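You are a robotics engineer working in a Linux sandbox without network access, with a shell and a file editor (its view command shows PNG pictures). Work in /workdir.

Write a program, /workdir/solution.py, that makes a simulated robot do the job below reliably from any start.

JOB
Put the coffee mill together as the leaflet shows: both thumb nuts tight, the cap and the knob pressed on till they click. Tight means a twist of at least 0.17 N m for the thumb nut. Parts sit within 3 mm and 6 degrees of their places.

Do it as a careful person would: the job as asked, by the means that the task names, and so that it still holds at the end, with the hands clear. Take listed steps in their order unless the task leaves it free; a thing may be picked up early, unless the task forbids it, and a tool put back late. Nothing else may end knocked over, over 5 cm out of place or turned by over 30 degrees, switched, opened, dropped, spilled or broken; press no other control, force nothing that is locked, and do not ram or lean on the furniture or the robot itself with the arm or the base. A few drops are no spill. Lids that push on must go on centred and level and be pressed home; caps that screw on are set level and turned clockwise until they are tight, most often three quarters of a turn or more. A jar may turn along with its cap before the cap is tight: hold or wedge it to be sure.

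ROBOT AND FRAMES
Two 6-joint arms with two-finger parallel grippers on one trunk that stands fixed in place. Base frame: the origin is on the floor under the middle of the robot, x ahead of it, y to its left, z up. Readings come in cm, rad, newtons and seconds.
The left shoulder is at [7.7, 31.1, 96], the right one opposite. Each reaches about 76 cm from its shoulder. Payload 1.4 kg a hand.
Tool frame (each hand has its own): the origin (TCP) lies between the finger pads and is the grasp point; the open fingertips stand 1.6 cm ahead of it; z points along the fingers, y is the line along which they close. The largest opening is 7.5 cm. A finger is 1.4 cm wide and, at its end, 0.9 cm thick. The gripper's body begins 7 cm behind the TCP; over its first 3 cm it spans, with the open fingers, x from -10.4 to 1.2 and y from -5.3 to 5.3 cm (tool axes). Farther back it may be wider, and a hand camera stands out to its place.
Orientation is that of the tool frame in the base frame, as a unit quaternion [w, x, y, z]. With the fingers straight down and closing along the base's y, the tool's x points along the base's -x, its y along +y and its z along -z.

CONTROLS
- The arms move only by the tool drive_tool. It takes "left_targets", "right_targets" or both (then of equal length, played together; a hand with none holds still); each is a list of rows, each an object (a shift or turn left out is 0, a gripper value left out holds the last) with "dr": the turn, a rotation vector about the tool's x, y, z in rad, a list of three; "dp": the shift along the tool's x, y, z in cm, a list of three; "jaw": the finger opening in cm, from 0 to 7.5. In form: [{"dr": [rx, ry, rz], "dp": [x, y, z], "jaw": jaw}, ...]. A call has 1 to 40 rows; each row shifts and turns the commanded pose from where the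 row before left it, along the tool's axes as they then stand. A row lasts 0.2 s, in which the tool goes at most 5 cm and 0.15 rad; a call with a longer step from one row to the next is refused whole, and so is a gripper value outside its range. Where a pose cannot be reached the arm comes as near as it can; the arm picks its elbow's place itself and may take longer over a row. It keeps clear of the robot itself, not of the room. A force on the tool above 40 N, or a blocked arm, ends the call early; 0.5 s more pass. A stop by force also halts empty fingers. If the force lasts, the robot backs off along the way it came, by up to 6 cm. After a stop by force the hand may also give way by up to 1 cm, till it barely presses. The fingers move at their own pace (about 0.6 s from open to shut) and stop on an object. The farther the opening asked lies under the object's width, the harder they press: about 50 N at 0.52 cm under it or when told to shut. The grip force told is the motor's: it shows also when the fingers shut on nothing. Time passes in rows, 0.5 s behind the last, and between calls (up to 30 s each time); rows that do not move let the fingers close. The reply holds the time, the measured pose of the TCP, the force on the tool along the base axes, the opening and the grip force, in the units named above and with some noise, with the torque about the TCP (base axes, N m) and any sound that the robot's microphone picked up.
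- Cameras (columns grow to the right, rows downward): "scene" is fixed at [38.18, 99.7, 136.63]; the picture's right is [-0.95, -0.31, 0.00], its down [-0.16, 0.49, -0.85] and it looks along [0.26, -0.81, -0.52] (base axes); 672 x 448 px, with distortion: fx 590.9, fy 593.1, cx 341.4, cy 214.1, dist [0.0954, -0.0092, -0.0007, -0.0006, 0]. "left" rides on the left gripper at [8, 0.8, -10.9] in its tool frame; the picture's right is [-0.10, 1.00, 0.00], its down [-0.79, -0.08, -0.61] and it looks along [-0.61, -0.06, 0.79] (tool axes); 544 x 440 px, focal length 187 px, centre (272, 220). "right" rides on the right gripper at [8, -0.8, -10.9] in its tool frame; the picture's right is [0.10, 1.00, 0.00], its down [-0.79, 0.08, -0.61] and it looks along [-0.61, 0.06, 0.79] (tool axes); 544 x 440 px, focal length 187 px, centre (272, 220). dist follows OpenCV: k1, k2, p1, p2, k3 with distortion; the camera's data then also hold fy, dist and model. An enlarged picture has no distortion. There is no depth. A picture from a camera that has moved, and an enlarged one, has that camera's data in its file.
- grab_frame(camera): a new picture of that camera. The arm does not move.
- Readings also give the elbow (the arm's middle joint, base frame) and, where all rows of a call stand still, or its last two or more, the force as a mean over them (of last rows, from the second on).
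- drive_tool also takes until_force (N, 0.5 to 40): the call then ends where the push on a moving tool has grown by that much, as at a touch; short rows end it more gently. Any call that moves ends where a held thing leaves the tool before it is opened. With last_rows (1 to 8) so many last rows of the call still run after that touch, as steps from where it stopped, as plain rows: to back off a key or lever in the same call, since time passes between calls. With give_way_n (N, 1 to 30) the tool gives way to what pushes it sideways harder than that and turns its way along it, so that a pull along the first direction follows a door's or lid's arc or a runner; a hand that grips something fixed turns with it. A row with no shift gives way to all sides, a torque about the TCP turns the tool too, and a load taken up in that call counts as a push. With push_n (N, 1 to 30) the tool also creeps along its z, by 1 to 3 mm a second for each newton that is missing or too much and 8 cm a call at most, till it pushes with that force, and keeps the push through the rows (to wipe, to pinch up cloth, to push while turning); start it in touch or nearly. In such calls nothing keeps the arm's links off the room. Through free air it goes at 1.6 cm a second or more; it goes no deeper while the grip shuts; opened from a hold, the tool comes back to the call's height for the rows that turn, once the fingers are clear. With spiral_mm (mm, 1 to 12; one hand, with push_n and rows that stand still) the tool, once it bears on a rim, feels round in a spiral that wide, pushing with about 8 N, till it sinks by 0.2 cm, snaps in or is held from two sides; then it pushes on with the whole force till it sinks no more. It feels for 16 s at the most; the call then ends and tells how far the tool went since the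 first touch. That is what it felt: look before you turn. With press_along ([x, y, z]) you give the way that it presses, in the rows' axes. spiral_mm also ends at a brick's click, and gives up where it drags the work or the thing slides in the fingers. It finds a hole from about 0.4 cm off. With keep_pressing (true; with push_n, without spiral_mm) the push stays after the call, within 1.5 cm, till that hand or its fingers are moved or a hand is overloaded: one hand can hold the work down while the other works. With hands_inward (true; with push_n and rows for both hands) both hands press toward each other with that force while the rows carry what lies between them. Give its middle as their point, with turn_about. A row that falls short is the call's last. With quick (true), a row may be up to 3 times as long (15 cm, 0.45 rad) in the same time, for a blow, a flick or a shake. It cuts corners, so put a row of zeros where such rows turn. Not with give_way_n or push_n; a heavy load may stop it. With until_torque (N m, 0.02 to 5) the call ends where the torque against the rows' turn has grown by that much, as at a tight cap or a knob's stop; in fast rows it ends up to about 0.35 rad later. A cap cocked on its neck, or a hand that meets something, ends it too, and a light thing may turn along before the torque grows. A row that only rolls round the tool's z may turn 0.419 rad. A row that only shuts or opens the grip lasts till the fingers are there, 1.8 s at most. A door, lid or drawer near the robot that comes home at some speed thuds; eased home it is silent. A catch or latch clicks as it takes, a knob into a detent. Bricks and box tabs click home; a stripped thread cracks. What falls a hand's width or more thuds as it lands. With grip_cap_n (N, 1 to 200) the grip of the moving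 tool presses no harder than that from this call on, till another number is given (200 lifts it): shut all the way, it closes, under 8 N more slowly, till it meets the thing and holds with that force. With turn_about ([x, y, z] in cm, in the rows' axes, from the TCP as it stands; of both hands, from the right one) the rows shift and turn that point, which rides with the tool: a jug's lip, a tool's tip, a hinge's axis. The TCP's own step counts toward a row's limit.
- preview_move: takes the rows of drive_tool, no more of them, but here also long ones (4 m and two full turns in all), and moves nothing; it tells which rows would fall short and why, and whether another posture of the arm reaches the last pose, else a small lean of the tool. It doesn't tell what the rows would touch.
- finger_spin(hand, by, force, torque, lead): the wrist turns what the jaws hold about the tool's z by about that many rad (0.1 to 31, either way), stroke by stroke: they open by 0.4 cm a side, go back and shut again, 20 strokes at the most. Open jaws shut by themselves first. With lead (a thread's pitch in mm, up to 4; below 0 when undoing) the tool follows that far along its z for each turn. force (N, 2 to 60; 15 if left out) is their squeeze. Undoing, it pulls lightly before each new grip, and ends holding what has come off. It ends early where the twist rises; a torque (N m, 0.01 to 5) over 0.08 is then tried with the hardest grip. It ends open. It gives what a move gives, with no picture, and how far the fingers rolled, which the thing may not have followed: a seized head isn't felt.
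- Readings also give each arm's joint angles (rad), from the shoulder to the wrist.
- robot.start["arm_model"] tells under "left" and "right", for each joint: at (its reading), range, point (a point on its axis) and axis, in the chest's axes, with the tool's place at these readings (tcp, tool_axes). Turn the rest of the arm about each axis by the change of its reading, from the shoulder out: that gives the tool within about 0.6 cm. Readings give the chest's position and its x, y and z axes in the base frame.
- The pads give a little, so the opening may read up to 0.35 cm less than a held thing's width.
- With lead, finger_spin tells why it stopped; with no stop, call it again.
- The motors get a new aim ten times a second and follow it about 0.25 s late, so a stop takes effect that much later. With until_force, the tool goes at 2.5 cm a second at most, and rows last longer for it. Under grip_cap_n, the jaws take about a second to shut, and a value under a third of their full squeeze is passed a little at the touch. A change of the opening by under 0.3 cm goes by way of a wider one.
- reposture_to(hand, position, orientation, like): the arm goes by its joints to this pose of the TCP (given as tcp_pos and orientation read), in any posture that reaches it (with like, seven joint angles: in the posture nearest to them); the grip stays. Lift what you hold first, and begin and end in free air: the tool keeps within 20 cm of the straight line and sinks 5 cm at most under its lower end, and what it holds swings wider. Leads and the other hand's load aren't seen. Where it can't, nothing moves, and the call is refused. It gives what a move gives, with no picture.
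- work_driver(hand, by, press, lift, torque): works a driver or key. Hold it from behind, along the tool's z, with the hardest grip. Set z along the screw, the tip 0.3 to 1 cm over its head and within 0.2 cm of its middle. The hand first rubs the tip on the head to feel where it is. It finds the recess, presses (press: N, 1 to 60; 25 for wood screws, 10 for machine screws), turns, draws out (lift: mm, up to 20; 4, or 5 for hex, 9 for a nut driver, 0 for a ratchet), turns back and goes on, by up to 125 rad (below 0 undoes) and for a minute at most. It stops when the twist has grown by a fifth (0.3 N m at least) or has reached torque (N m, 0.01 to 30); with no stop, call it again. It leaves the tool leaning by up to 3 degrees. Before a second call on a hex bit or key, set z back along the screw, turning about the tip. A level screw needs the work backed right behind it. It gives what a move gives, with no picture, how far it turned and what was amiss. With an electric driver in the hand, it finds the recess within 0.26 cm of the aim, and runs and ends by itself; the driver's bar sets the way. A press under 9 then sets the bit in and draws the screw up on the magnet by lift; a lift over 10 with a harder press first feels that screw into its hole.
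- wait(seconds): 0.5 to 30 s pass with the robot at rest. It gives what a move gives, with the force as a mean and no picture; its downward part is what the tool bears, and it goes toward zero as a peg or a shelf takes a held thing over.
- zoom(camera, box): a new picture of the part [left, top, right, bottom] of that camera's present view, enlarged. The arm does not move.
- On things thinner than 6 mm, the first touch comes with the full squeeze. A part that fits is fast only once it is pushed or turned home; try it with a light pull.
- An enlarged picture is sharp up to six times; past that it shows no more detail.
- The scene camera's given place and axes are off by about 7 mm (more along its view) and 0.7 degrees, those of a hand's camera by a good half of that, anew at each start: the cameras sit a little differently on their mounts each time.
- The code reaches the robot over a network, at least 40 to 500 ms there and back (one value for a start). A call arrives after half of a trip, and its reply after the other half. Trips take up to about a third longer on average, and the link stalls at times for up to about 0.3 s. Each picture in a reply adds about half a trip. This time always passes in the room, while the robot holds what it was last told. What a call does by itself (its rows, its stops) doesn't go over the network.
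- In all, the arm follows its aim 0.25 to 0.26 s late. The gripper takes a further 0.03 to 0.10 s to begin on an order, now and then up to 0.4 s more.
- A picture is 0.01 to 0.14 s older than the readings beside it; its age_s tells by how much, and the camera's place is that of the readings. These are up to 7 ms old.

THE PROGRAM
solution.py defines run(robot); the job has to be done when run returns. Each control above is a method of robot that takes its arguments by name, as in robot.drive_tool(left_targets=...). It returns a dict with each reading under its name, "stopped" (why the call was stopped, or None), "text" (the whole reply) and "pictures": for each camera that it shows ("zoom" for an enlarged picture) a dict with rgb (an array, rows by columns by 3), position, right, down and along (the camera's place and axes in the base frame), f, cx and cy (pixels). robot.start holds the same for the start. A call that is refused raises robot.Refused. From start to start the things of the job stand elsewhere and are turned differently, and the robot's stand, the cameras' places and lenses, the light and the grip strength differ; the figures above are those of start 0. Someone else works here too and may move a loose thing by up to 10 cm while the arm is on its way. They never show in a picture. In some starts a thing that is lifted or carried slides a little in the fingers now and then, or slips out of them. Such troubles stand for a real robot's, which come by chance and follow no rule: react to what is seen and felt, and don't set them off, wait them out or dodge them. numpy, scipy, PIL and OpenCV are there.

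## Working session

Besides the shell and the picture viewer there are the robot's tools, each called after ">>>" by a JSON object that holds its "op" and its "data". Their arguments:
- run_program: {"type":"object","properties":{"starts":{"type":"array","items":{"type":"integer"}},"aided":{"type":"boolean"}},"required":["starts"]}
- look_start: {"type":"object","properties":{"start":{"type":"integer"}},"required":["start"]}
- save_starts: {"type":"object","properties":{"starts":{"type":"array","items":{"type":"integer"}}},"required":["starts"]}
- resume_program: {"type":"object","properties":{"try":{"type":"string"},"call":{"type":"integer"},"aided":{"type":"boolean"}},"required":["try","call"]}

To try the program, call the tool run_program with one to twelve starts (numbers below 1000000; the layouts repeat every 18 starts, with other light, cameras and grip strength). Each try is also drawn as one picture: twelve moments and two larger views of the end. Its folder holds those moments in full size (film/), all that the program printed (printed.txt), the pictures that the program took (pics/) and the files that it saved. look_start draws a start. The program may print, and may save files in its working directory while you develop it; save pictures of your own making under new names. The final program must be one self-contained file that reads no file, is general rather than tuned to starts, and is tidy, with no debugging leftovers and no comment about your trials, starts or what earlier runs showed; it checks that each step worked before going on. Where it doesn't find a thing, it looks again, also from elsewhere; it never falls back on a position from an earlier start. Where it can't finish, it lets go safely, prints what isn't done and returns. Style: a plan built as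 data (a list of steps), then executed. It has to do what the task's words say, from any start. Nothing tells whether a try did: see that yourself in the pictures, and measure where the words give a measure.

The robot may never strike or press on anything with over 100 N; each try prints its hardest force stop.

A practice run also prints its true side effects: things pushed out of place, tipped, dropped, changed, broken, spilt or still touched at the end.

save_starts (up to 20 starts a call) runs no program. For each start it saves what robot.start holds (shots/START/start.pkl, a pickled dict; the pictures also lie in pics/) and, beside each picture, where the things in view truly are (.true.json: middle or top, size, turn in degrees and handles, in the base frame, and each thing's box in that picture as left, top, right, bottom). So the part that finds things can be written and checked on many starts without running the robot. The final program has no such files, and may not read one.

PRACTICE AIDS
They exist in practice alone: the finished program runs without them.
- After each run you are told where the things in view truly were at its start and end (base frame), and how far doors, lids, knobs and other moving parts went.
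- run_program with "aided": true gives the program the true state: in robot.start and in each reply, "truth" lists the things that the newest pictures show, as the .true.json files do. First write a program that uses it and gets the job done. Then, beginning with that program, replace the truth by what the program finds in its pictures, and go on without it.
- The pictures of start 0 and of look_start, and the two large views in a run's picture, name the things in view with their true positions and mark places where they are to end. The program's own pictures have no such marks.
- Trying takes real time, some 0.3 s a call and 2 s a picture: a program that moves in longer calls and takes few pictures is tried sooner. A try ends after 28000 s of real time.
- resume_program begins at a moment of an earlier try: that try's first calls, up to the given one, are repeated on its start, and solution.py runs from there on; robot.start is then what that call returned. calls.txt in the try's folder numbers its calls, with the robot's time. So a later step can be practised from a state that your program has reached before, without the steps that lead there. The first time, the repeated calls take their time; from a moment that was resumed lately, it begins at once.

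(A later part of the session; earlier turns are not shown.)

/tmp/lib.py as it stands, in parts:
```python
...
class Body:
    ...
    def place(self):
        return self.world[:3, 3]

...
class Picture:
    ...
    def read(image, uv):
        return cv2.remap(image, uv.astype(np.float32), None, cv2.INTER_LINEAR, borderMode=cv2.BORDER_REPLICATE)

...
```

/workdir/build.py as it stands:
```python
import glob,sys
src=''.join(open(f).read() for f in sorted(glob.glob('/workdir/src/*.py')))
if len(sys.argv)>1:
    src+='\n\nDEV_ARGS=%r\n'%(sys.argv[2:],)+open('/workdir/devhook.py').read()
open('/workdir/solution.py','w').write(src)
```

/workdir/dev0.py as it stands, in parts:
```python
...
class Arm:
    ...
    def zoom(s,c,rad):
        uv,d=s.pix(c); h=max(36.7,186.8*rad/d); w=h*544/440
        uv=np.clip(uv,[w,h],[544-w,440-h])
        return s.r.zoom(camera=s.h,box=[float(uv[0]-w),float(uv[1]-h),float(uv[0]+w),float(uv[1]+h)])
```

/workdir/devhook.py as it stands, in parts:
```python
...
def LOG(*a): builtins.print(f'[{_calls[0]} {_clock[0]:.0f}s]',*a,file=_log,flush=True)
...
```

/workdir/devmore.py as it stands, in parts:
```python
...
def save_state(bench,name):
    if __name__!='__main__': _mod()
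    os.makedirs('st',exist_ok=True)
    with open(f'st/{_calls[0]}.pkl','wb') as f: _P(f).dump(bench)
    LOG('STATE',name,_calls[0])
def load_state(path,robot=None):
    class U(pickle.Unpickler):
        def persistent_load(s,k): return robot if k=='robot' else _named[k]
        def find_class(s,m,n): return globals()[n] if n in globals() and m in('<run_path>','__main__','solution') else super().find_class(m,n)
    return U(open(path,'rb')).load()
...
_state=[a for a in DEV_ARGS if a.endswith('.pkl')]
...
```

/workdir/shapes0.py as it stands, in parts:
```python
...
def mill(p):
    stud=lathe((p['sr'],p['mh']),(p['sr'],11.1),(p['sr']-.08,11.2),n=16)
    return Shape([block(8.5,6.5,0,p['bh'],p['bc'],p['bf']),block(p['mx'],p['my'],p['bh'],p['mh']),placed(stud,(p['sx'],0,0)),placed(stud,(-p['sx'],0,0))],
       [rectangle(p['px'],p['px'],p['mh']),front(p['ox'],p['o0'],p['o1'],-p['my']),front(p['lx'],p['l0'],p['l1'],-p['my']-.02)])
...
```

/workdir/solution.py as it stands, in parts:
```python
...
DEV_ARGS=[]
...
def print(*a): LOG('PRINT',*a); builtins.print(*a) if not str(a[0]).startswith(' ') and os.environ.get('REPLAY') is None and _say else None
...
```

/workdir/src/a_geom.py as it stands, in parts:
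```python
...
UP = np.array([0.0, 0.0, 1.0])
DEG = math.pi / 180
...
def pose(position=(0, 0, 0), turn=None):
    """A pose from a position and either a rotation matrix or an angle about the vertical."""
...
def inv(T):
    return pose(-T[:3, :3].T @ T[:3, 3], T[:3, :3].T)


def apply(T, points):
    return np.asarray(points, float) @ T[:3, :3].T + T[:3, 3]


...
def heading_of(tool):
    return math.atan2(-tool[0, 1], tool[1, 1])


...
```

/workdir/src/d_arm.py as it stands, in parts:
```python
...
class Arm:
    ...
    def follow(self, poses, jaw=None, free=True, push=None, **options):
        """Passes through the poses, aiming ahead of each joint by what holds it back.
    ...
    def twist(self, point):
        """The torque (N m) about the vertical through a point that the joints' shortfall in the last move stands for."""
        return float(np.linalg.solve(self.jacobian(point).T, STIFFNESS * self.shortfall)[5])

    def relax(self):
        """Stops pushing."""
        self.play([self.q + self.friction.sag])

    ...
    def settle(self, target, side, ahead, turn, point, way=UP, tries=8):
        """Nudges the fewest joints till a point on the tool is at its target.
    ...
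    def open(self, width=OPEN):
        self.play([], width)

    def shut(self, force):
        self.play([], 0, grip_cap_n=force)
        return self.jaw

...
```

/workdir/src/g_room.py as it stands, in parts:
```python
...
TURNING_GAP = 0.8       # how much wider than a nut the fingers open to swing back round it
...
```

```bash
cd /workdir; cat src/j_fit.py src/z_run.py devhook.py devmore.py lg.sh rep.py
```

```text
# ---------------------------------------------------------------- putting the mill together

@dataclass(frozen=True)
class Step:
    """One picture of the leaflet. Distances are in cm along the way in, counted back from the seat."""

    part: str
    guide: str              # the thing in whose frame the seat is given
    seat: tuple
    clear: float            # from here on the part touches nothing
    mouth: float            # here the close fit begins
    finish: str = "rest"    # rest, push, screw or click
    let_go: float = 0.0     # the fingers come no nearer than this
    way: tuple = (0, 0, -1)


class Assembler(Handler):
    """Fits the parts."""

    def guide(self, step):
        return next(body for body in self.solids if body.name == step.guide)

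    def sight(self, arm, step, point):
        """Measures with both cameras where the held part is, and the thing that it goes on."""
        part, guide = arm.held, self.guide(step)
        fitted = [body for body in self.parts if body.fitted]
        radius = max(3.2, 1.1 * part.shape.reach * (part.name != "spindle"))
        wide, close = arm.picture(), [hand.picture(point, radius + 1.5 * (hand is not arm)) for hand in self.arms]
        views = [(wide, self.mill), (wide, part)] + [(picture, body) for picture in close for body in {part, guide, self.mill}]
        priors = {hand.tool: hand.prior() for hand in self.arms}
        priors[part] = self.in_hand(part, 0.15)
        if guide is not self.mill:
            views.append((wide, guide))
            priors[guide] = guide.T, spread(0.05, [1, 1, 3])
        fit = Fit(views, priors, self.screens, 0.45)
        for hand in self.arms:
            hand.learn(fit)
        return fit

    def install(self, step):
        kind, guide = KINDS[step.part], self.guide(step)
        way = self.mill.T[:3, :3] @ step.way
        last = shifted(guide.world @ pose(step.seat), -way * step.let_go)
        way_out = -way * (step.clear - step.let_go + 2)
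        if step.finish == "screw":
            grasp = self.fetch(kind, lambda arm, part: self.ways_to_turn(arm, part, last[:3, 3], way_out))
        else:
            grasp = self.fetch(kind, lambda arm, part: self.ways_to_hold(arm, part, last, way_out))
        arm, part = grasp.arm, grasp.arm.held
        seat = inv(guide.world) @ shifted(grasp.goal, way * step.let_go)

        def at(distance):
            return guide.world @ shifted(seat, -distance * np.array(step.way))

        def nose():
            return apply(part.world, (0, 8.6, 1.8) if step.part == "grounds cup" else (0, 0, 0))

        self.watch(arm.other)
        self.travel(arm, carrying(arm, at(step.clear + 2)))
        self.orient(arm)
        self.sight(arm, step, nose() + way)
        arm.settle(carrying(arm, at(step.clear + 1.6)), 0.2, 0.5, 1.5, nose(), way)
        if step.clear > step.mouth:
            arm.move(carrying(arm, at(step.mouth + 3)), step=1.5)
            arm.settle(carrying(arm, at(step.mouth + 2.5)), 0.15, 0.5, 1.0, nose(), way)
        arm.move(carrying(arm, at(step.mouth + 0.6)), step=0.6)
        for attempt in range(4):
            self.sight(arm, step, nose())
            arm.settle(carrying(arm, at(step.mouth + 0.4)), 0.07, 0.25, 1.0, nose(), way)
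            if step.finish == "push":
                arm.move(carrying(arm, at(step.mouth - 0.7)), step=0.3, free=False)
            else:
                arm.settle(carrying(arm, at(step.mouth - 0.6)), 0.07, 0.2, 2.0, nose(), way, tries=1)
            if step.finish in ("screw", "click"):
                getattr(self, step.finish)(arm, step, at)
                break
            left = self.feed(arm, carrying(arm, at(0)), way, max(step.mouth - 1.5, -0.4))
            if left < max(step.mouth - 1.1, 0.4):
                self.feed(arm, carrying(arm, at(0)), way, step.let_go or -0.5)
                self.sight(arm, step, part.place + UP)
                break
            arm.move(carrying(arm, at(step.mouth + 0.6)), step=0.6)
        else:
            raise Trouble(f"the {kind.name} does not go in")
        self.release(arm, TURNING_GAP if step.finish == "screw" else 1.4)
        part.fitted = True
        self.check(arm, part, at(0))
        if kind.name == "spindle":
            part.T = min(kind.twins(part.T), key=lambda T: abs(wrap(yaw_of(T) - yaw_of(self.mill.T))))
        if step.finish == "push":
            home = finger_pose(FINGER_NOSE, apply(at(0), (0, -2.67, 1.6)), yaw_of(at(0)) + math.pi / 2, 44 * DEG)
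            out = (at(0)[:3, 3] - part.place) @ way
            self.travel(arm, shifted(home, -way * (out + 1.5)), 0.4)
            self.orient(arm)
            arm.settle(shifted(home, -way * (out + 0.7)), 0.2, 0.4, 2, arm.T[:3, 3], way)
            left = self.feed(arm, home, way, -0.6)
            part.T = at(left)
            arm.move(shifted(arm.T, -3 * way + 3 * UP), jaw=OPEN)
            self.check(arm, part, at(0))

    def screw(self, arm, step, at):
        part, axis = arm.held, at(0)[:3, 3]
        tilt = round((math.pi - lean_of(carrying(arm, at(0)))) / DEG / 5) * 5
        high, low = self.stroke(arm, part, axis, tilt)
        hold = inv(part.T)
        hold = pose(turn=-heading_of(hold)) @ hold

        def swing(end, rate, push=None):
            height, start = part.place[2], heading_of(arm.T)
            headings = np.linspace(start, end, int(abs(end - start) / rate) + 2)[1:]
            arm.follow([pose((*axis[:2], height), heading) @ hold for heading in headings], free=push is None, push=push)

        LOG('stroke', tilt, high / DEG, low / DEG)
        arm.follow([carrying(arm, pose((*axis[:2], part.place[2]), yaw_of(part.world)))], free=False, push=-3 * UP)
        arm.shut(12)
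        for stroke in range(25):
            LOG('z', part.place[2] - axis[2])
            swing(low, 0.12, -2 * UP)
            LOG('stroke', stroke, 'z', part.place[2] - axis[2], 'twist', arm.twist(axis), arm.torque, arm.force, 'xy', (part.place - axis)[:2])
            if arm.twist(axis) < -0.13:
                break
            height = part.place[2]
            arm.relax()
            arm.open(part.kind.width + TURNING_GAP)
            swing(high, 0.14)
            arm.settle(pose((*axis[:2], height), heading_of(arm.T)) @ hold, 0.15, 0.12, 2, part.place)
            arm.shut(12)
        self.sight(arm, step, part.place)
        save_state(self, 'nut down')

    def click(self, arm, step, at):
        part = arm.held
        for force in (3, 6, 9, 12, 15, 18, 21, 24, 28, 32):
            reply = arm.follow([carrying(arm, shifted(at(0), (part.place - at(0)[:3, 3]) * UP))], free=False, push=-force * UP)
            LOG('press', force, part.place - at(0)[:3, 3], arm.force)
            if "click" in reply["text"]:
                break
        arm.relax()
        self.sight(arm, step, part.place)

    def feed(self, arm, home, way, until):
        """Moves the tool toward a pose, leg by leg, till it is a distance from it or held up; tells the distance."""
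        def left():
            return float((home[:3, 3] - arm.T[:3, 3]) @ way)

        while left() > until + 0.15 and not arm.strained:
            before = left()
            goal = max(until, before - 1.5)
            arm.move(shifted(home, -goal * way), step=0.45, free=False)
            if left() > goal + 0.5 or before - left() < 0.1:
                break
        return left()

    def check(self, arm, part, seat):
        """Measures how a part that has been let go sits."""
        self.orient(arm)
        pictures = [hand.picture(apply(part.world, part.shape.middle), part.shape.reach + 1) for hand in self.arms]
        fit = Fit([(picture, part) for picture in pictures], {part: (part.T, spread(0.3, 3))}, self.screens, 0.4)
        return gap_between(part.T, seat)


PLAN = [
    Step("grounds cup", "mill", (0, -5.5, 1.4), clear=8.6, mouth=8.6, finish="push", let_go=3.9, way=(0, 1, 0)),
    Step("spindle", "mill", (0, 0, 6.1), clear=3.4, mouth=1.8),
    Step("cone burr", "spindle", (0, 0, 2.12), clear=11.7, mouth=11.7),
    Step("ring burr", "mill", (0, 0, POCKET_FLOOR), clear=12.1, mouth=1.55),
    Step("coil spring", "spindle", (0, 0, 5.7), clear=8.1, mouth=8.1),
    Step("hopper", "mill", (0, 0, MILL_TOP), clear=10.6, mouth=1.8),
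    Step("thumb nut", "mill", (-STUD_X, 0, 9.79), clear=1.43, mouth=1.43, finish="screw"),
    Step("thumb nut", "mill", (STUD_X, 0, 9.79), clear=1.43, mouth=1.43, finish="screw"),
    Step("hopper cover", "spindle", (0, 0, 8.25), clear=5.55, mouth=5.55),
    Step("setting ring", "spindle", (0, 0, 10.35), clear=3.45, mouth=3.45),
    Step("crank", "spindle", (0, 0, 11.55), clear=2.25, mouth=2.25),
    Step("spindle cap", "spindle", (0, 0, 12.85), clear=0.95, mouth=0.95, finish="click"),
    Step("crank knob", "crank", (CRANK_PIN_X, 0, CRANK_BAR), clear=1.8, mouth=1.8, finish="click"),
]


def run(robot):
    bench = Assembler(robot)
    bench.get_bearings()
    for step in PLAN:
        bench.install(step)
# ======== dev hooks
import pickle, time, sys, os, traceback, builtins
np.set_printoptions(precision=2,suppress=True,linewidth=200)
_log=open('log.txt','w'); _calls=[0]; _clock=[0.]
def LOG(*a): builtins.print(f'[{_calls[0]} {_clock[0]:.0f}s]',*a,file=_log,flush=True)
def print(*a): LOG('PRINT',*a); builtins.print(*a) if not str(a[0]).startswith(' ') and os.environ.get('REPLAY') is None and _say else None
_say=False
class Proxy:
    def __init__(s,robot):
        s._r=robot; s.start=robot.start; s.Refused=robot.Refused; s._f=open('replies.pkl','wb') if not isinstance(robot,Replay) else None
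        s._keep('start',{},robot.start)
    def _keep(s,name,kw,r):
        if not s._f: return
        r=dict(r); r['pictures']={k:{**v,'rgb':cv2.imencode('.png',v['rgb'],[cv2.IMWRITE_PNG_COMPRESSION,1])[1]} for k,v in r.get('pictures',{}).items()}
        pickle.dump((name,kw,r),s._f); s._f.flush()
    def __getattr__(s,name):
        def call(**kw):
            r=getattr(s._r,name)(**kw); _calls[0]+=1; _clock[0]=r.get('clock',_clock[0]); s._keep(name,kw,r)
            extra=[l for l in r.get('text','').split('\n') if not l.startswith(('left_','right_','clock','chest','left joints','right joints')) and l.strip()]
            if name=='drive_tool' and (extra or r.get('stopped')): LOG('   TEXT',extra,r.get('stopped'))
            return r
        return call
class Replay:
    class Refused(Exception): pass
        s.f=open(path,'rb'); s.start=s.next()[2]
    def next(s):
        name,kw,r=pickle.load(s.f)
        for v in r['pictures'].values(): v['rgb']=cv2.imdecode(v['rgb'],1)
        return name,kw,r
    def __getattr__(s,name):
        def call(**kw):
            n,_,r=s.next()
            if n!=name: raise SystemExit(f'replay diverged at {_calls[0]}: wanted {name}, had {n}')
            return r
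        return call
def overlay(outlines,name,flip=True):
    pics=[]
    for o in outlines:
        if o.picture not in pics: pics.append(o.picture)
    ims=[]
    for p in pics:
        im=(255*np.clip(p.rgb[:,:,::-1]/max(60,np.quantile(p.rgb[::4,::4],.995)),0,1)**.65).astype(np.uint8).copy()
        for o in outlines:
            if o.picture is p:
                t=o.misfit(Fit.noise(o)+.3)[1]
                for (u,v),tt in zip(o.project()[1],t): cv2.circle(im,(int(u*16),int(v*16)),13,(0,255,0) if tt>.5 else (255,0,255),-1,cv2.LINE_AA,4)
        ims.append(im[::-1,::-1])
    if ims:
        os.makedirs('ov',exist_ok=True); cv2.imwrite(f'ov/{_calls[0]:04d}_{name.replace(" ","_")}.jpg',np.hstack(ims),[cv2.IMWRITE_JPEG_QUALITY,88])
_last={}
_fit_init=Fit.__init__
def _fi(s,*a,**k): _fit_init(s,*a,**k); _last['fit']=s
Fit.__init__=_fi
def hook(cls,name,after):
    if not hasattr(cls,name): return
    f=getattr(cls,name)
    def g(s,*a,**k):
        t=time.process_time(); r=f(s,*a,**k); _last['cpu']=time.process_time()-t; after(s,r,*a,**k); return r
    setattr(cls,name,g)
_learn=Arm.learn
def _l(s,fit):
    before=s.prior()[0]; seen=s.T; _learn(s,fit); g=gap_between(before,seen)
    LOG('  learn',s.side,'surprise',g[:3],g[3:]/DEG,'rest',norm(gap_between(seen,s.T)[:3]).__round__(3),{b.name:round(fit.match(b),2) for b in fit.support})
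    overlay(fit.outlines,'learn_'+s.side) if 'ovl' in DEV_ARGS else None
Arm.learn=_l
hook(Arm,'play',lambda s,r,aims,*a,**k:LOG('   play',s.side,len(aims),'at',s.T[:3,3],'lag',s.lag/DEG,'sag',s.friction.sag/DEG,'F',s.force,'jaw',s.jaw))
_settle=Arm.settle
def _s(s,target,side,ahead,turn,point,*a,**k):
    ride=apply(inv(s.T),point); n=_calls[0]; r=_settle(s,target,side,ahead,turn,point,*a,**k)
    LOG('  settle',r,_calls[0]-n,gap_between(s.T,target,apply(s.T,ride))*[1,1,1,57.3,57.3,57.3]); return r
Arm.settle=_s
hook(Bench,'place_camera',lambda s,r,arm:LOG('camera',arm.side,arm.camera.T[:3,3],round(_last['fit'].match(arm.fingers),2)))
hook(Bench,'find_part',lambda s,r,arm,kind,*a,**k:LOG('find',kind.name,None if r is None else r.place,'cpu %.1f'%_last['cpu']))
def _ex(s,r,arm,part,*a,**k):
    f=_last['fit']; 
    if not f.outlines: return
    p=f.outlines[-1].picture; pts=apply(part.world,part.kind.skin); pts=pts[~part.shape.hides(apply(inv(part.world),p.camera.place),part.kind.skin)]
    LOG('  examine',part.name,round(r,2),part.place,round(yaw_of(part.world)/DEG,1),'hue',np.median(hues(p.read(p.smooth,p.project(pts)[None])[0]),axis=0)); overlay(f.outlines,'examine_'+part.name)
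hook(Bench,'examine',_ex)
exec(open('/workdir/devmore.py').read())
_run=run
def run(robot):
    t=time.process_time()
    try: _run(Proxy(robot))
    except Exception: LOG(traceback.format_exc()); builtins.print(traceback.format_exc()[-130:])
    LOG('cpu',time.process_time()-t)
if __name__=='__main__' and os.environ.get('REPLAY'): run(Replay(os.environ['REPLAY']))
import types,io
def G(g): return np.r_[g[:3],g[3:]/DEG]
def _mod():
    m=types.ModuleType(__name__); m.__dict__.update(globals()); sys.modules[__name__]=m
_named={**{'k'+k:v for k,v in KINDS.items()},**{'s'+k:v.shape for k,v in KINDS.items()},**{k:v for k,v in globals().items() if isinstance(v,Shape)}}
class _P(pickle.Pickler):
    def persistent_id(s,o):
        if isinstance(o,Proxy): return 'robot'
        if isinstance(o,(Shape,Kind)): return next((k for k,v in _named.items() if v is o),None)
def save_state(bench,name):
    if __name__!='__main__': _mod()
    os.makedirs('st',exist_ok=True)
    with open(f'st/{_calls[0]}.pkl','wb') as f: _P(f).dump(bench)
    LOG('STATE',name,_calls[0])
def load_state(path,robot=None):
    class U(pickle.Unpickler):
        def persistent_load(s,k): return robot if k=='robot' else _named[k]
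        def find_class(s,m,n): return globals()[n] if n in globals() and m in('<run_path>','__main__','solution') else super().find_class(m,n)
    return U(open(path,'rb')).load()
def before(cls,name,f0):
    if not hasattr(cls,name): return
    f=getattr(cls,name)
    def g(s,*a,**k): f0(s,*a,**k); return f(s,*a,**k)
    setattr(cls,name,g)
def _pre(s,step): s.dev_step=PLAN.index(step); save_state(s,step.part); LOG('=== STEP',step.part)
before(Assembler,'install',_pre)
before(Handler,'pick',lambda s,part,g,lift:LOG('pick',part.name,g.arm.side,'score %.2f'%g.score,'tilt %.0f'%(180-lean_of(g.hold)/DEG),'heads',np.array([heading_of(g.source@g.hold),heading_of(g.goal@g.hold)])/DEG))
hook(Planner,'route',lambda s,r,arm,*a:LOG(' route',arm.side,[T[:3,3].round().tolist() for T in r],'cpu %.1f'%_last['cpu']))
def inhand(arm):
    p=arm.held; T=inv(pose(arm.T[:3,3],heading_of(arm.T)))@p.world; c=apply(inv(pose(arm.T[:3,3],heading_of(arm.T))),apply(arm.T,FINGER_CORNER))
    return np.r_[apply(T,p.kind.grip)-c,T[:2,2]/DEG,yaw_of(T)/DEG]
def _ins(s,r,arm,*a,**k): LOG('  inspect',r,'inhand',inhand(arm)); overlay(_last['fit'].outlines,'inspect')
hook(Handler,'inspect',_ins)
def inmill(s,T): T=inv(s.mill.T)@T; return np.r_[T[:3,3],T[:2,2]/DEG,yaw_of(T)/DEG]
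def _si(s,r,arm,step,*a,**k):
    f=_last['fit']; LOG('  sight',{b.name:[round(float(t.mean()),2) for t in v] for b,v in f.support.items()},'inhand',inhand(arm),'part',inmill(s,arm.held.world),'guide',inmill(s,s.guide(step).world)); overlay(f.outlines,'sight')
hook(Assembler,'sight',_si)
hook(Assembler,'feed',lambda s,r,arm,*a,**k:LOG('  feed %.2f'%r,arm.held and inmill(s,arm.held.world)))
def _ch(s,r,arm,part,*a,**k): LOG('CHECK',part.name,round(_last['fit'].match(part),2),inmill(s,part.world)); overlay(_last['fit'].outlines,'check')
hook(Assembler,'check',_ch)
_state=[a for a in DEV_ARGS if a.endswith('.pkl')]
if _state:
    def run(robot):
        bench=load_state(_state[0],robot); _calls[0]=int(os.path.basename(_state[0])[:-4])
        for step in PLAN[bench.dev_step:]: bench.install(step)
#!/bin/bash
# lg.sh run from to
awk -v a=$2 -v b=$3 '{n=substr($1,2)+0; if($1~/^\[/) c=n; if(c>=a&&c<=b) print}' /workdir/runs/$1/log.txt | grep -v -E "${4:-zzzz}" | sed -E 's/ +/ /g; s/\[ /[/g; s/ \]/]/g' | cut -c1-${W:-210}
import pickle,sys
def load(p):
    f=open(p+'/replies.pkl','rb'); out=[]
    while True:
        try: out.append(pickle.load(f))
        except EOFError: return out
if __name__=='__main__':
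    R=load(sys.argv[1]); 
    for k in sys.argv[2:]:
        n,kw,r=R[int(k)]; print(n,str(kw)[:300]); print(r['text'])
```

View /workdir/start0/pics/000_scene.png

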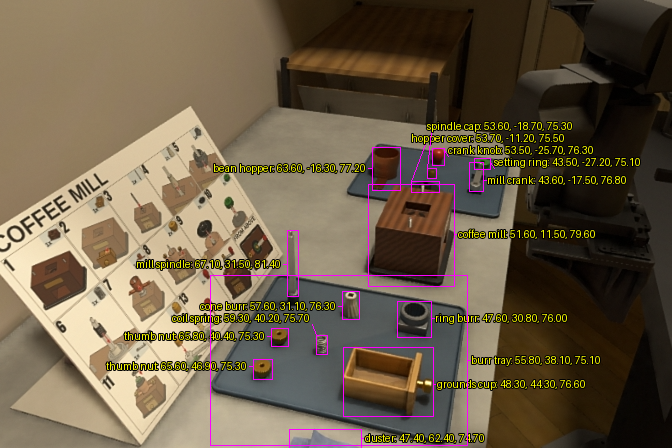

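```bash
cd /workdir; ls -t v | head -60; ls runs; W=200 ./lg.sh 014_start3 284 400 "xxxx" | tail -90
```

```text
a.png
b.png
002_start0
003_start0
004_start0
004_start5
005_start0
006_start0
006_start1
006_start12
006_start15
006_start2
006_start4
006_start6
006_start9
007_start0
007_start1
007_start2
008_start0
008_start1
009_start14
009_start17
009_start3
009_start6
010_start14
010_start3
011_start0
012_start14
012_start3
013_start14
013_start3
014_start14
014_start3
[284 350s] CHECK hopper 0.67 [0.01 0.01 9.56 -0.15 -0.48 0.35]
[284 350s] STATE thumb nut 284
[284 350s] === STEP thumb nut
[284 350s] pick thumb nut left score 3.90 tilt 45 heads [15. 6.41]
[284 350s] route left [[59.0, 40.0, 81.0]] cpu 0.4
[285 360s] play left 14 at [58.91 39.87 81.02] lag [-0.19 0.7 -0.82 0.11 0.42 0.25] sag [-0.14 0.09 -0.1 0.02 -0.23 -0.08] F [-3. -0.3 -0.1] jaw 7.5
[286 360s] learn left surprise [0. -0.03 0.01] [-0.14 -0.02 0.02] rest 0.0 {'tray': 0.82}
[287 360s] examine thumb nut 0.68 [62.5 41.21 74.52] 15.0 hue [0.21 -0.7]
[288 362s] play left 3 at [60.5 40.55 77.93] lag [-0.23 0.74 -0.63 -0.52 0.16 -0.28] sag [-0.14 0.02 -0.25 0.37 -0.17 -0.08] F [-2.2 -0.9 1.1] jaw 4.98
[289 363s] play left 4 at [61.56 40.84 76.6] lag [-0.23 0.88 -0.66 -0.5 -0.32 0.03] sag [-0.17 -0. -0.29 0.39 -0.17 -0.09] F [-2. -0.7 -0.1] jaw 4.98
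[290 364s] play left 1 at [61.46 41.11 76.46] lag [-0.05 0.65 -0.34 0.4 -0.09 0.2] sag [-0.18 0.02 -0.32 0.41 -0.18 -0.09] F [-0.3 0.3 -0.8] jaw 4.98
[290 364s] settle True 1 [0.09 -0.15 -0.02 0.21 -0.23 -0.13]
[291 366s] play left 0 at [61.4 41.09 76.43] lag [-0.04 0.63 -0.16 -0.09 -0.06 0.2] sag [-0.18 0.02 -0.32 0.41 -0.18 -0.09] F [-2.2 -0.6 0.2] jaw 2.27
[292 368s] play left 3 at [61.03 41.03 77.77] lag [0.01 -1.36 -0.4 -0.2 0.06 0.2] sag [-0.18 0.02 -0.32 0.41 -0.18 -0.09] F [0.6 0.1 -0.5] jaw 2.27
[293 368s] inspect 0.7489893782986804 inhand [0.36 0. 0.05 1.18 -0.02 -0.41]
[293 368s] route right [[43.0, -10.0, 97.0]] cpu 0.6
[294 371s] play right 9 at [42.94 -9.89 97.24] lag [-0.42 -0.72 0.05 0.92 -0.43 -0.5] sag [0.08 -0.24 0.2 -0.48 -0.03 -0.03] F [1.2 0.2 0.2] jaw 7.22
[295 371s] learn right surprise [0.05 -0.07 0.14] [0.33 -0.25 0.03] rest 0.0 {'mill': 0.77, 'tray': 0.87}
[296 371s] learn right surprise [0.01 0.01 0.02] [-0.09 -0.03 -0.05] rest 0.005 {'mill': 0.74}
[296 371s] route left [[54.0, 40.0, 87.0], [51.0, 15.0, 89.0]] cpu 0.6
[297 376s] play left 16 at [51.24 15.33 89.16] lag [0.36 0.87 -0.32 0.04 0.53 0.28] sag [-0.18 -0.45 -0.22 -0.17 -0.18 -0.09] F [-1.6 1.7 -0.5] jaw 2.27
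[298 376s] learn left surprise [-0. 0.04 0.] [0.07 0.01 0.] rest 0.0 {'mill': 0.74, 'tray': 0.86}
[301 376s] learn left surprise [0.05 -0.02 -0.05] [-0.05 0. -0.1] rest 0.013 {'mill': 0.75, 'thumb nut': 0.72}
[301 376s] learn right surprise [-0.01 0.01 -0.01] [0.03 0.02 0.02] rest 0.007 {'mill': 0.75, 'thumb nut': 0.72}
[301 376s] sight {'mill': [0.77, 0.75, 0.74], 'thumb nut': [0.58, 0.78, 0.58]} inhand [0.45 -0.01 0.04 0.04 0.04 0.07] part [-6.21 0.14 13.23 -0.05 0.03 94.88] guide [0. 0. 0. 0. 0. 0.]
[302 379s] play left 1 at [51.21 15.16 88.86] lag [0.25 0.93 -0.47 0.43 0.36 0.27] sag [-0.02 -0.41 -0.11 -0.47 -0.02 -0.08] F [-0.3 0.8 0.] jaw 2.27
[302 379s] settle True 1 [-0.04 -0.02 -0.15 -0.07 -0.29 -0.22]
[303 380s] play left 3 at [51.18 15.15 87.92] lag [-0.1 1.01 0.62 -0.75 -0.27 -0.28] sag [-0.02 -0.41 -0.11 -0.47 -0.02 -0.08] F [0.3 0.2 0.5] jaw 2.27
[306 380s] learn left surprise [0.02 0.01 -0.06] [-0.09 0.1 -0.05] rest 0.002 {'mill': 0.75, 'thumb nut': 0.74}
[306 380s] learn right surprise [-0.01 0.01 -0.02] [0.01 0.03 0.01] rest 0.008 {'mill': 0.75, 'thumb nut': 0.74}
[306 380s] sight {'mill': [0.76, 0.74, 0.74], 'thumb nut': [0.6, 0.79, 0.56]} inhand [0.42 -0. 0.05 -0.05 0.12 0.04] part [-6. 0. 11.98 -0.12 -0.06 94.36] guide [0. 0. 0. 0. 0. 0.]
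[307 382s] play left 1 at [51.16 15.13 87.56] lag [-0.07 0.9 0.47 -0.47 0.03 0.23] sag [0.01 -0.32 -0.07 -0.54 -0.01 -0.09] F [0.7 0.1 -0.1] jaw 2.27
[307 382s] settle True 1 [0.03 0.03 -0.06 0.38 -0.25 0.08]
[308 383s] play left 1 at [51.2 15.25 86.49] lag [-0.07 0.91 0.28 -0.31 -0.19 0.07] sag [0.01 -0.32 -0.07 -0.54 -0.01 -0.09] F [-1.9 0.3 -0.4] jaw 2.27
[308 383s] settle False 1 [0.02 -0.11 0.03 -0.55 -0.92 0.4]
[308 383s] stroke 45 12.413196985963365 -83.58680301403663
[309 384s] play left 1 at [51.11 15.18 86.34] lag [0.11 0.09 1.1 1.74 -0.65 0.2] sag [0.01 -0.32 -0.07 -0.54 -0.01 -0.09] F [0.8 -0.9 1.6] jaw 2.27
[310 385s] play left 0 at [51.1 15.15 86.34] lag [0.08 0.1 1.1 1.74 -0.66 0.32] sag [0.01 -0.32 -0.07 -0.54 -0.01 -0.09] F [0.9 -0.3 0.5] jaw 2.27
[310 385s] z 0.6666945474732273
[311 388s] play left 14 at [52.29 16.55 86.35] lag [-0.15 1.56 -0.39 1.24 0.24 -0.46] sag [0.01 -0.32 -0.07 -0.54 -0.01 -0.09] F [-1.2 -0.3 0.8] jaw 2.27
[311 388s] stroke 0 z 0.673333865939469 twist -0.6402347560550042 [-0.02 0. 0.08] [-1.2 -0.3 0.8] xy [0. 0.05]
[314 388s] learn left surprise [-0.04 0.04 0.] [0.11 0.03 -0.23] rest 0.0 {'mill': 0.7, 'thumb nut': 0.63}
[314 388s] learn right surprise [-0.01 0.05 -0.01] [-0.02 -0.04 -0.04] rest 0.007 {'mill': 0.7, 'thumb nut': 0.63}
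[314 388s] sight {'mill': [0.62, 0.72, 0.77], 'thumb nut': [0.43, 0.7, 0.31]} inhand [0.32 0.01 0.06 -0.06 -0.05 -0.11] part [-6.19 -0.04 10.48 -0.06 -0.05 4.3] guide [0. 0. 0. 0. 0. 0.]
[314 388s] STATE nut down 314
[315 390s] play left 1 at [52.3 16.57 86.46] lag [-0.05 0.09 0.11 -0.02 0.1 -0.] sag [0.01 -0.32 -0.07 -0.54 -0.01 -0.09] F [0.5 0.3 0.9] jaw 2.27
[316 392s] play left 0 at [52.5 16.56 86.44] lag [-0.04 0.07 0.02 0.64 0.1 -0.11] sag [0.01 -0.32 -0.07 -0.54 -0.01 -0.09] F [1.7 0.4 0.] jaw 3.17
[317 393s] play left 3 at [52.54 17.37 87.68] lag [-0.41 -0.61 -0.47 1.09 -0.53 -0.6] sag [0.01 -0.32 -0.07 -0.54 -0.01 -0.09] F [-0.1 -0.5 -0.8] jaw 3.17
[318 394s] play left 2 at [52.32 19.03 90.56] lag [-0.09 -0.75 -0.51 0.47 -0.02 0.26] sag [-0.19 -0.15 -0.02 -0.13 -0.17 -0.33] F [-0.2 -0.5 -1.6] jaw 7.48
[319 394s] learn left surprise [0.01 0.07 -0.03] [0.28 0.26 0.01] rest 0.0 {'mill': 0.74, 'tray': 0.84}
[321 394s] CHECK thumb nut 0.64 [-6.02 -0.02 10.51 -1.8 -1.13 4.04]
[321 394s] STATE thumb nut 321
[321 394s] === STEP thumb nut
[321 394s] pick thumb nut left score 1.89 tilt 40 heads [15. 30.31]
[321 394s] route left [[59.0, 47.0, 81.0]] cpu 0.5
[322 406s] play left 15 at [58.57 46.52 81.52] lag [-0.14 0.94 -0.83 1. 0.31 0.67] sag [-0.15 -0.12 -0.02 -0.18 -0.05 -0.1] F [-1. -0.3 0.6] jaw 7.48
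[323 406s] learn left surprise [-0.03 -0.07 -0.05] [-0.1 0.02 -0.01] rest 0.0 {'tray': 0.87}
[324 406s] examine thumb nut 0.72 [61.84 47.75 74.54] 15.0 hue [0.22 -0.74]
[325 408s] play left 3 at [60.27 47.35 78.47] lag [-0.11 0.93 -0.4 -0.33 0.18 -0.01] sag [-0.13 -0.03 -0.18 0.05 -0.05 0.1] F [-1.5 -1.5 0.8] jaw 5.71
[326 410s] play left 4 at [61.24 47.44 76.73] lag [-0.02 0.66 -0.25 -0.39 0.01 -0.33] sag [-0.1 0.02 -0.13 0.14 -0.05 0.1] F [-2.6 -0.1 0.7] jaw 5.38
[327 412s] play left 1 at [60.86 47.63 76.56] lag [0.01 0.65 -0.12 0.09 0.12 -0.2] sag [-0.16 -0.03 -0.05 0.2 -0.05 0.08] F [-0.8 -0.8 1.2] jaw 5.08
[327 412s] settle True 1 [0.15 -0.1 -0.03 0.14 -0.56 -0.1]
[328 414s] play left 0 at [60.89 47.6 76.56] lag [-0. 0.65 -0.16 0.18 0.13 -0.2] sag [-0.16 -0.03 -0.05 0.2 -0.05 0.08] F [-0.4 -1. 1.] jaw 2.26
[329 415s] play left 3 at [60.55 47.38 77.97] lag [-0.06 -1.29 -0.37 -0.34 0.09 -0.18] sag [-0.16 -0.03 -0.05 0.2 -0.05 0.08] F [0.5 0.8 -0.8] jaw 2.26
[330 415s] inspect 0.7886574938066726 inhand [0.29 0. 0. 1.11 0. -0.2]
[330 415s] Traceback (most recent call last):
 File "solution.py", line 1754, in run
 try: _run(Proxy(robot))
 ~~~~^^^^^^^^^^^^^^
 File "solution.py", line 1666, in run
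 bench.install(step)
 ~~~~~~~~~~~~~^^^^^^
 File "<string>", line 23, in g
 File "solution.py", line 1542, in install
 self.travel(arm, carrying(arm, at(step.clear + 2)))
 ~~~~~~~~~~~^^^^^^^^^^^^^^^^^^^^^^^^^^^^^^^^^^^^^^^^
 File "solution.py", line 1282, in travel
 arm.move(*self.route(arm, goal, max(arm.jaw, jaw or 0)), jaw=jaw)
 ~~~~~~~~~~^^^^^^^^^^^^^^^^^^^^^^^^^^^^^^^^^^^
 File "solution.py", line 1728, in g
 t=time.process_time(); r=f(s,*a,**k); _last['cpu']=time.process_time()-t; after(s,r,*a,**k); return r
 ~^^^^^^^^^^
 File "solution.py", line 1279, in route
 raise Trouble(f"the {arm.side} hand finds no free way")
<run_path>.Trouble: the left hand finds no free way

[330 415s] cpu 126.96671691099999
```

```bash
cd /workdir; ls pics runs/002_start0 runs/002_start0/pics runs/003_start0/pics | head -80; cat shots/0/pics/000_scene.true.json 2>/dev/null | head -c 4500
```

```text
pics:
a.png
b.png
c.png

runs/002_start0:
calls.txt
film
film.png
pics
printed.txt
solution.py

runs/002_start0/pics:
000_left.json
000_left.png
000_right.json
000_right.png
000_scene.json
000_scene.png
001_zoom.json
001_zoom.png
002_zoom.json
002_zoom.png
003_zoom.json
003_zoom.png
004_zoom.json
004_zoom.png
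005_zoom.json
005_zoom.png
006_zoom.json
006_zoom.png
007_zoom.json
007_zoom.png
008_zoom.json
008_zoom.png
009_zoom.json
009_zoom.png
010_zoom.json
010_zoom.png
011_zoom.json
011_zoom.png
012_zoom.json
012_zoom.png

runs/003_start0/pics:
000_left.json
000_left.png
000_right.json
000_right.png
000_scene.json
000_scene.png
007_left.json
007_left.png
008_zoom.json
008_zoom.png
074_left.json
074_left.png
075_zoom.json
075_zoom.png
077_left.json
077_left.png
081_left.json
081_left.png
083_right.json
083_right.png
084_scene.json
084_scene.png
{"time_s": 0.0, "things": [{"name": "coffee mill", "centre": [51.6, 11.5, 79.6], "size": [17.0, 13.0, 11.2], "yaw": -89.0, "tilt": 0, "foot_top_z": [74.0, 85.2], "box": [368, 184, 454, 286]}, {"name": "grounds cup", "centre": [48.3, 44.3, 76.6], "size": [7.0, 11.3, 4.3], "yaw": -88.0, "tilt": 0, "foot_top_z": [74.5, 78.8], "box": [343, 347, 433, 416]}, {"name": "mill spindle", "centre": [67.1, 31.5, 81.4], "size": [1.6, 1.6, 13.8], "yaw": -88.0, "tilt": 0, "foot_top_z": [74.5, 88.3], "box": [287, 230, 298, 296]}, {"name": "cone burr", "centre": [57.6, 31.1, 76.3], "size": [2.8, 2.8, 3.6], "yaw": -88.0, "tilt": 0, "foot_top_z": [74.5, 78.1], "box": [342, 291, 359, 319]}, {"name": "coil spring", "centre": [59.3, 40.2, 75.7], "size": [1.7, 1.7, 2.4], "yaw": -88.0, "tilt": 0, "foot_top_z": [74.5, 76.9], "box": [316, 335, 327, 354]}, {"name": "ring burr", "centre": [47.6, 30.8, 76.0], "size": [4.4, 4.4, 3.0], "yaw": -88.0, "tilt": 0, "foot_top_z": [74.5, 77.5], "box": [397, 301, 431, 337]}, {"name": "bean hopper", "centre": [63.6, -16.3, 77.2], "size": [14.6, 6.1, 5.5], "yaw": -91.0, "tilt": 0, "foot_top_z": [74.5, 80.0], "box": [372, 147, 400, 190]}, {"name": "hopper cover", "centre": [53.7, -11.2, 75.5], "size": [6.0, 6.0, 2.1], "yaw": -91.0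, "tilt": 0, "foot_top_z": [74.5, 76.6], "box": [411, 181, 439, 192]}, {"name": "setting ring", "centre": [43.5, -27.2, 75.1], "size": [3.4, 3.4, 1.2], "yaw": -91.0, "tilt": 0, "foot_top_z": [74.5, 75.7], "box": [474, 158, 490, 169]}, {"name": "mill crank", "centre": [43.6, -17.5, 76.8], "size": [9.2, 2.2, 2.7], "yaw": -91.0, "tilt": 0, "foot_top_z": [75.5, 78.2], "box": [469, 162, 483, 191]}, {"name": "thumb nut", "centre": [65.6, 46.9, 75.3], "size": [2.4, 2.4, 1.6], "yaw": -88.0, "tilt": 0, "foot_top_z": [74.5, 76.1], "box": [253, 359, 272, 379]}, {"name": "thumb nut", "centre": [65.8, 40.4, 75.3], "size": [2.4, 2.4, 1.6], "yaw": -88.0, "tilt": 0, "foot_top_z": [74.5, 76.1], "box": [271, 328, 288, 346]}, {"name": "spindle cap", "centre": [53.6, -18.7, 75.3], "size": [1.8, 1.8, 1.6], "yaw": -91.0, "tilt": 0, "foot_top_z": [74.5, 76.1], "box": [427, 168, 436, 178]}, {"name": "crank knob", "centre": [53.5, -25.7, 76.3], "size": [2.8, 2.8, 3.6], "yaw": -91.0, "tilt": 0, "foot_top_z": [74.5, 78.0], "box": [432, 148, 444, 165]}, {"name": "duster", "centre": [47.4, 62.4, 74.7], "corners": [[57.5, 70.1, 74.5], [38.9, 70.2, 74.7], [38.8, 54.6, 75.3], [57.5, 55.2, 74.1]], "top_z": 76.7, "box": [289, 429, 361, 449]}, {"name": "burr tray", "centre": [55.8, 38.1, 75.1], "size": [26.0, 32.0, 2.2], "yaw": -88.0, "tilt": 0, "foot_top_z": [74.0, 76.2], "box": [210, 275, 467, 445]}]}
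```

```bash
cd /workdir; cat runs/002_start0/solution.py | head -30; python - <<'E'
import cv2,glob
for f in sorted(glob.glob('runs/002_start0/pics/*zoom.png'))+sorted(glob.glob('runs/003_start0/pics/*zoom.png')): print(f,cv2.imread(f).shape)
E
cat mont.py; python mont.py v/a.png 2 1 runs/002_start0/pics/00[1-4]_zoom.png
```

```text
import numpy as np, pickle
from PIL import Image
def run(robot):
    print({k:(v if k not in ('pictures',) else list(v)) for k,v in robot.start.items()})
    boxes=[[0,100,290,448],[0,180,130,320],[60,150,190,290],[130,100,260,240],[30,280,160,410],[100,240,230,370],[170,180,300,310],[90,340,220,448],
      [200,220,350,390],[330,270,470,420],[360,170,470,290],[345,135,510,225]]
    for i,b in enumerate(boxes):
        r=robot.zoom(camera='scene',box=b)
        p=r['pictures']['zoom']
        print(i,p['rgb'].shape,{k:v for k,v in p.items() if k!='rgb'}, r['clock'] if 'clock' in r else None)
    print(r)
runs/002_start0/pics/001_zoom.png (448, 672, 3)
runs/002_start0/pics/002_zoom.png (448, 672, 3)
runs/002_start0/pics/003_zoom.png (448, 672, 3)
runs/002_start0/pics/004_zoom.png (448, 672, 3)
runs/002_start0/pics/005_zoom.png (448, 672, 3)
runs/002_start0/pics/006_zoom.png (448, 672, 3)
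runs/002_start0/pics/007_zoom.png (448, 672, 3)
runs/002_start0/pics/008_zoom.png (448, 672, 3)
runs/002_start0/pics/009_zoom.png (448, 672, 3)
runs/002_start0/pics/010_zoom.png (448, 672, 3)
runs/002_start0/pics/011_zoom.png (448, 672, 3)
runs/002_start0/pics/012_zoom.png (448, 672, 3)
runs/003_start0/pics/008_zoom.png (440, 544, 3)
runs/003_start0/pics/075_zoom.png (440, 544, 3)
import sys, cv2, numpy as np
def mont(files, out, cols=2, scale=1.0, labels=None):
    ims=[cv2.imread(f) if isinstance(f,str) else f for f in files]
    h=max(i.shape[0] for i in ims); w=max(i.shape[1] for i in ims)
    rows=(len(ims)+cols-1)//cols
    M=np.zeros((rows*h,cols*w,3),np.uint8)
    for k,i in enumerate(ims):
        r,c=divmod(k,cols); M[r*h:r*h+i.shape[0],c*w:c*w+i.shape[1]]=i
        lab = labels[k] if labels else (files[k].split('/')[-1][:-4] if isinstance(files[k],str) else '')
        cv2.putText(M,lab,(c*w+4,r*h+16),0,0.55,(0,255,255),1,cv2.LINE_AA)
    if scale!=1: M=cv2.resize(M,None,fx=scale,fy=scale,interpolation=cv2.INTER_AREA if scale<1 else cv2.INTER_CUBIC)
    cv2.imwrite(out,M)
if __name__=='__main__':
    mont(sys.argv[4:],sys.argv[1],int(sys.argv[2]),float(sys.argv[3]))
```

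View /workdir/v/a.png

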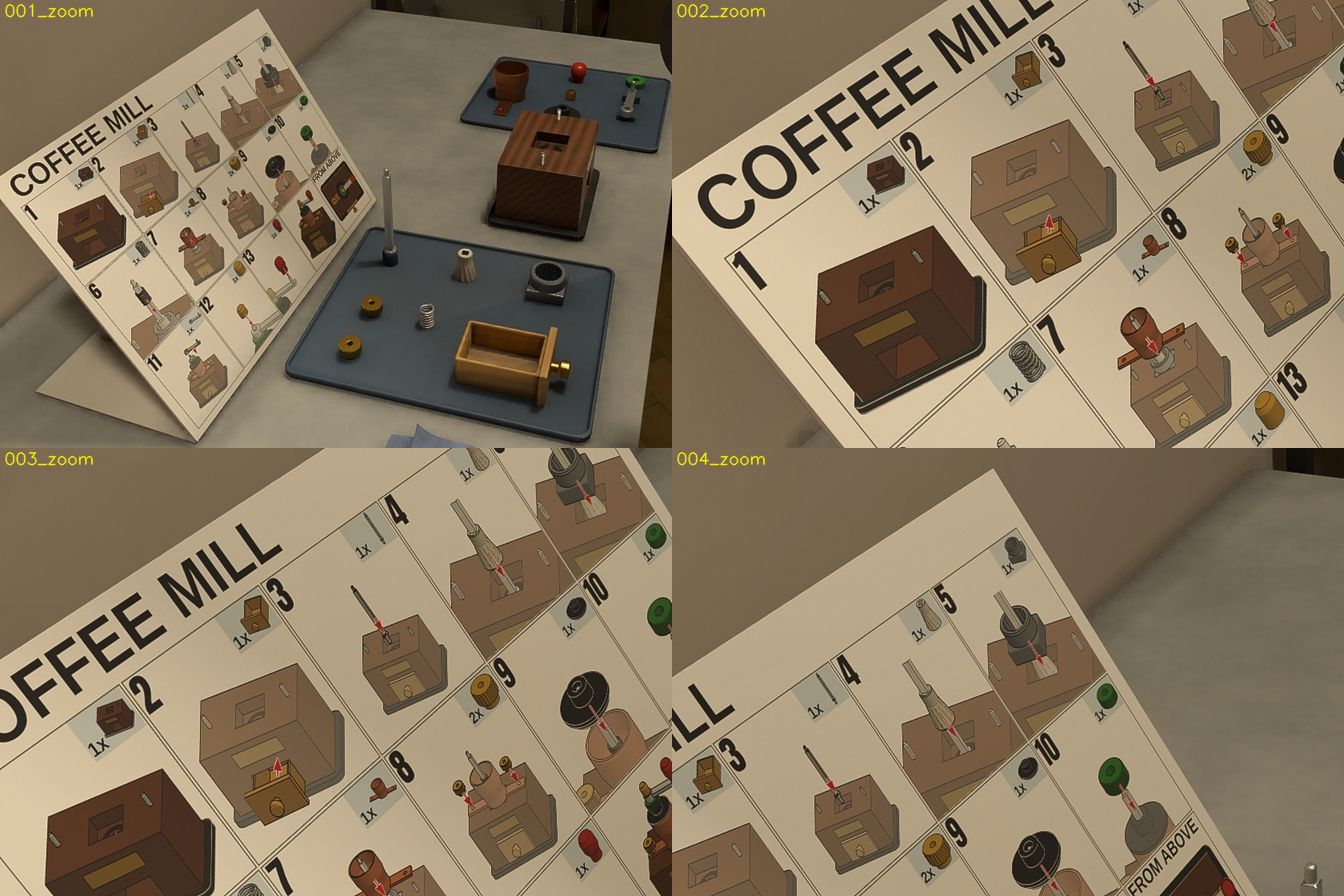

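```bash
cd /workdir; python mont.py v/a.png 2 1 runs/002_start0/pics/00[5-8]_zoom.png
```

```text
(no output)
```

View /workdir/v/a.png

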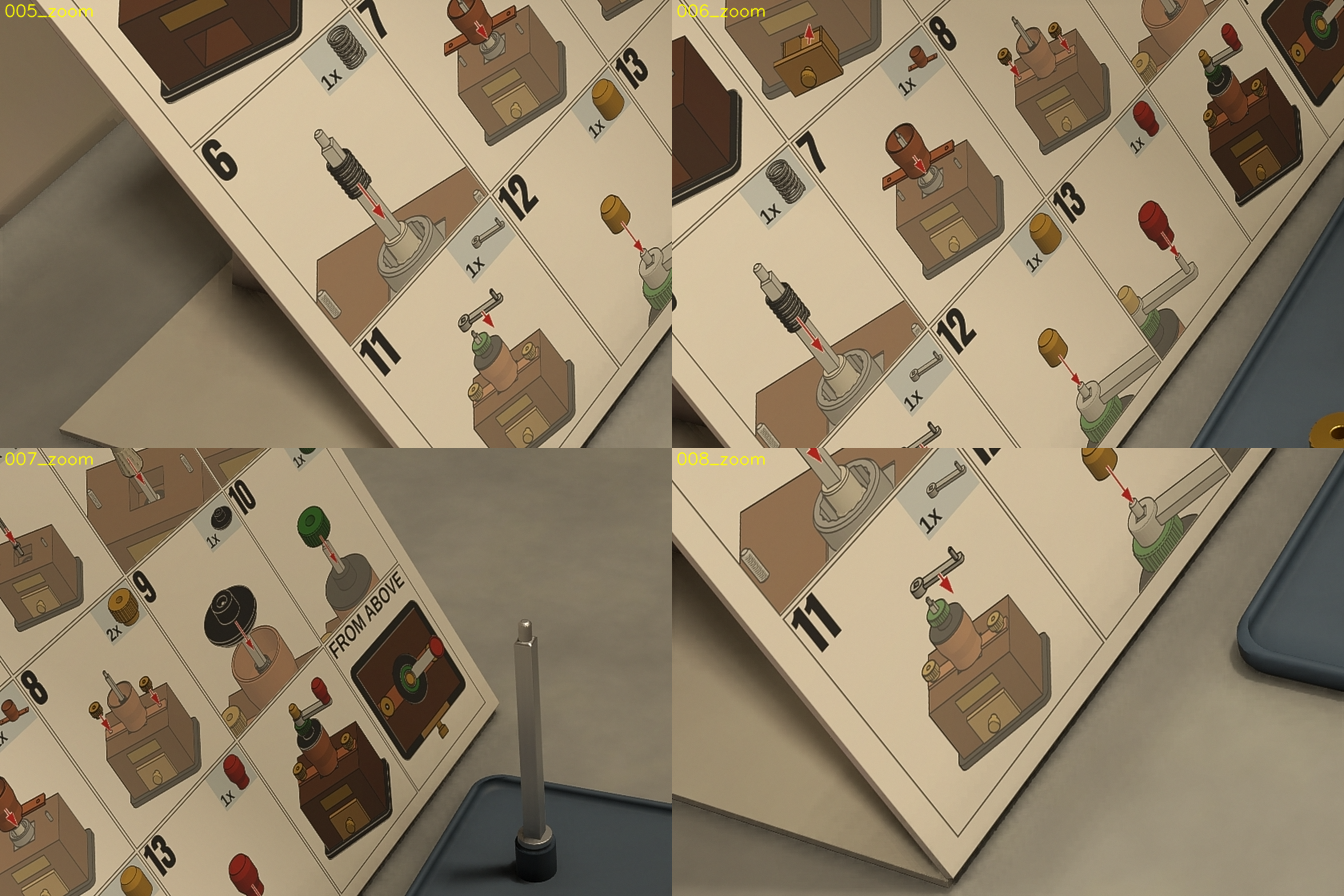

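```bash
cd /workdir; cat >> devmore.py <<'E'
_exp=[a for a in DEV_ARGS if a.endswith('.py')]
if _exp:
    exec(open(_exp[0]).read())
    def run(robot):
        bench=load_state(_state[0],robot); _calls[0]=int(os.path.basename(_state[0])[:-4])
        experiment(bench,robot)
E
mkdir -p exp; cat > exp/nut1.py <<'E'
def experiment(b,robot):
    arm=b.left; part=arm.held; axis=apply(b.mill.T,(-6,0,9.79))
    high,low=12.4*DEG,-83.6*DEG
    hold=inv(part.T); hold=pose(turn=-heading_of(hold))@hold
    def swing(end,rate,push=None,height=None):
        height=part.place[2] if height is None else height
        start=heading_of(arm.T)
        hs=np.linspace(start,end,int(abs(end-start)/rate)+2)[1:]
        return arm.follow([pose((*axis[:2],height),h)@hold for h in hs],free=push is None,push=push)
    def truth():
        r=robot.zoom(camera='left',box=[200,150,350,280])
        LOG('TRUTH',[t for t in r.get('truth',[]) if t['name']=='thumb nut' and t['centre'][2]>80])
    for stroke in range(14):
        height=part.place[2]
        arm.relax(); arm.open(part.kind.width+TURNING_GAP)
        swing(high,0.14,height=height)
        arm.settle(pose((*axis[:2],height),heading_of(arm.T))@hold,0.15,0.12,2,part.place)
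        arm.shut(12)
        LOG('z0',part.place[2]-axis[2])
        for end in (high+(low-high)/2,low):
            swing(end,0.12,-2*UP)
            LOG('stroke',stroke,'z %.2f'%(part.place[2]-axis[2]),'head lag %.1f'%((heading_of(arm.T)-end)/DEG),'tw %.2f'%arm.twist(axis),arm.torque,arm.force,'xy',(part.place-axis)[:2],'short',arm.shortfall/DEG)
        truth()
        if heading_of(arm.T)-low>6*DEG: break
    save_state(b,'x')
E
python build.py dev /workdir/runs/014_start3/st/314.pkl /workdir/exp/nut1.py; sed -n 312,318p runs/014_start3/calls.txt | cut -c1-150; head -3 runs/014_start3/calls.txt | cut -c1-200
```

```text
312 388.5 s grab_frame
313 388.8 s zoom
314 389.1 s zoom
315 390.5 s drive_tool
316 391.5 s drive_tool
317 392.8 s drive_tool
318 394.4 s drive_tool
1 3.3 s drive_tool
2 3.5 s zoom
3 3.8 s grab_frame
```

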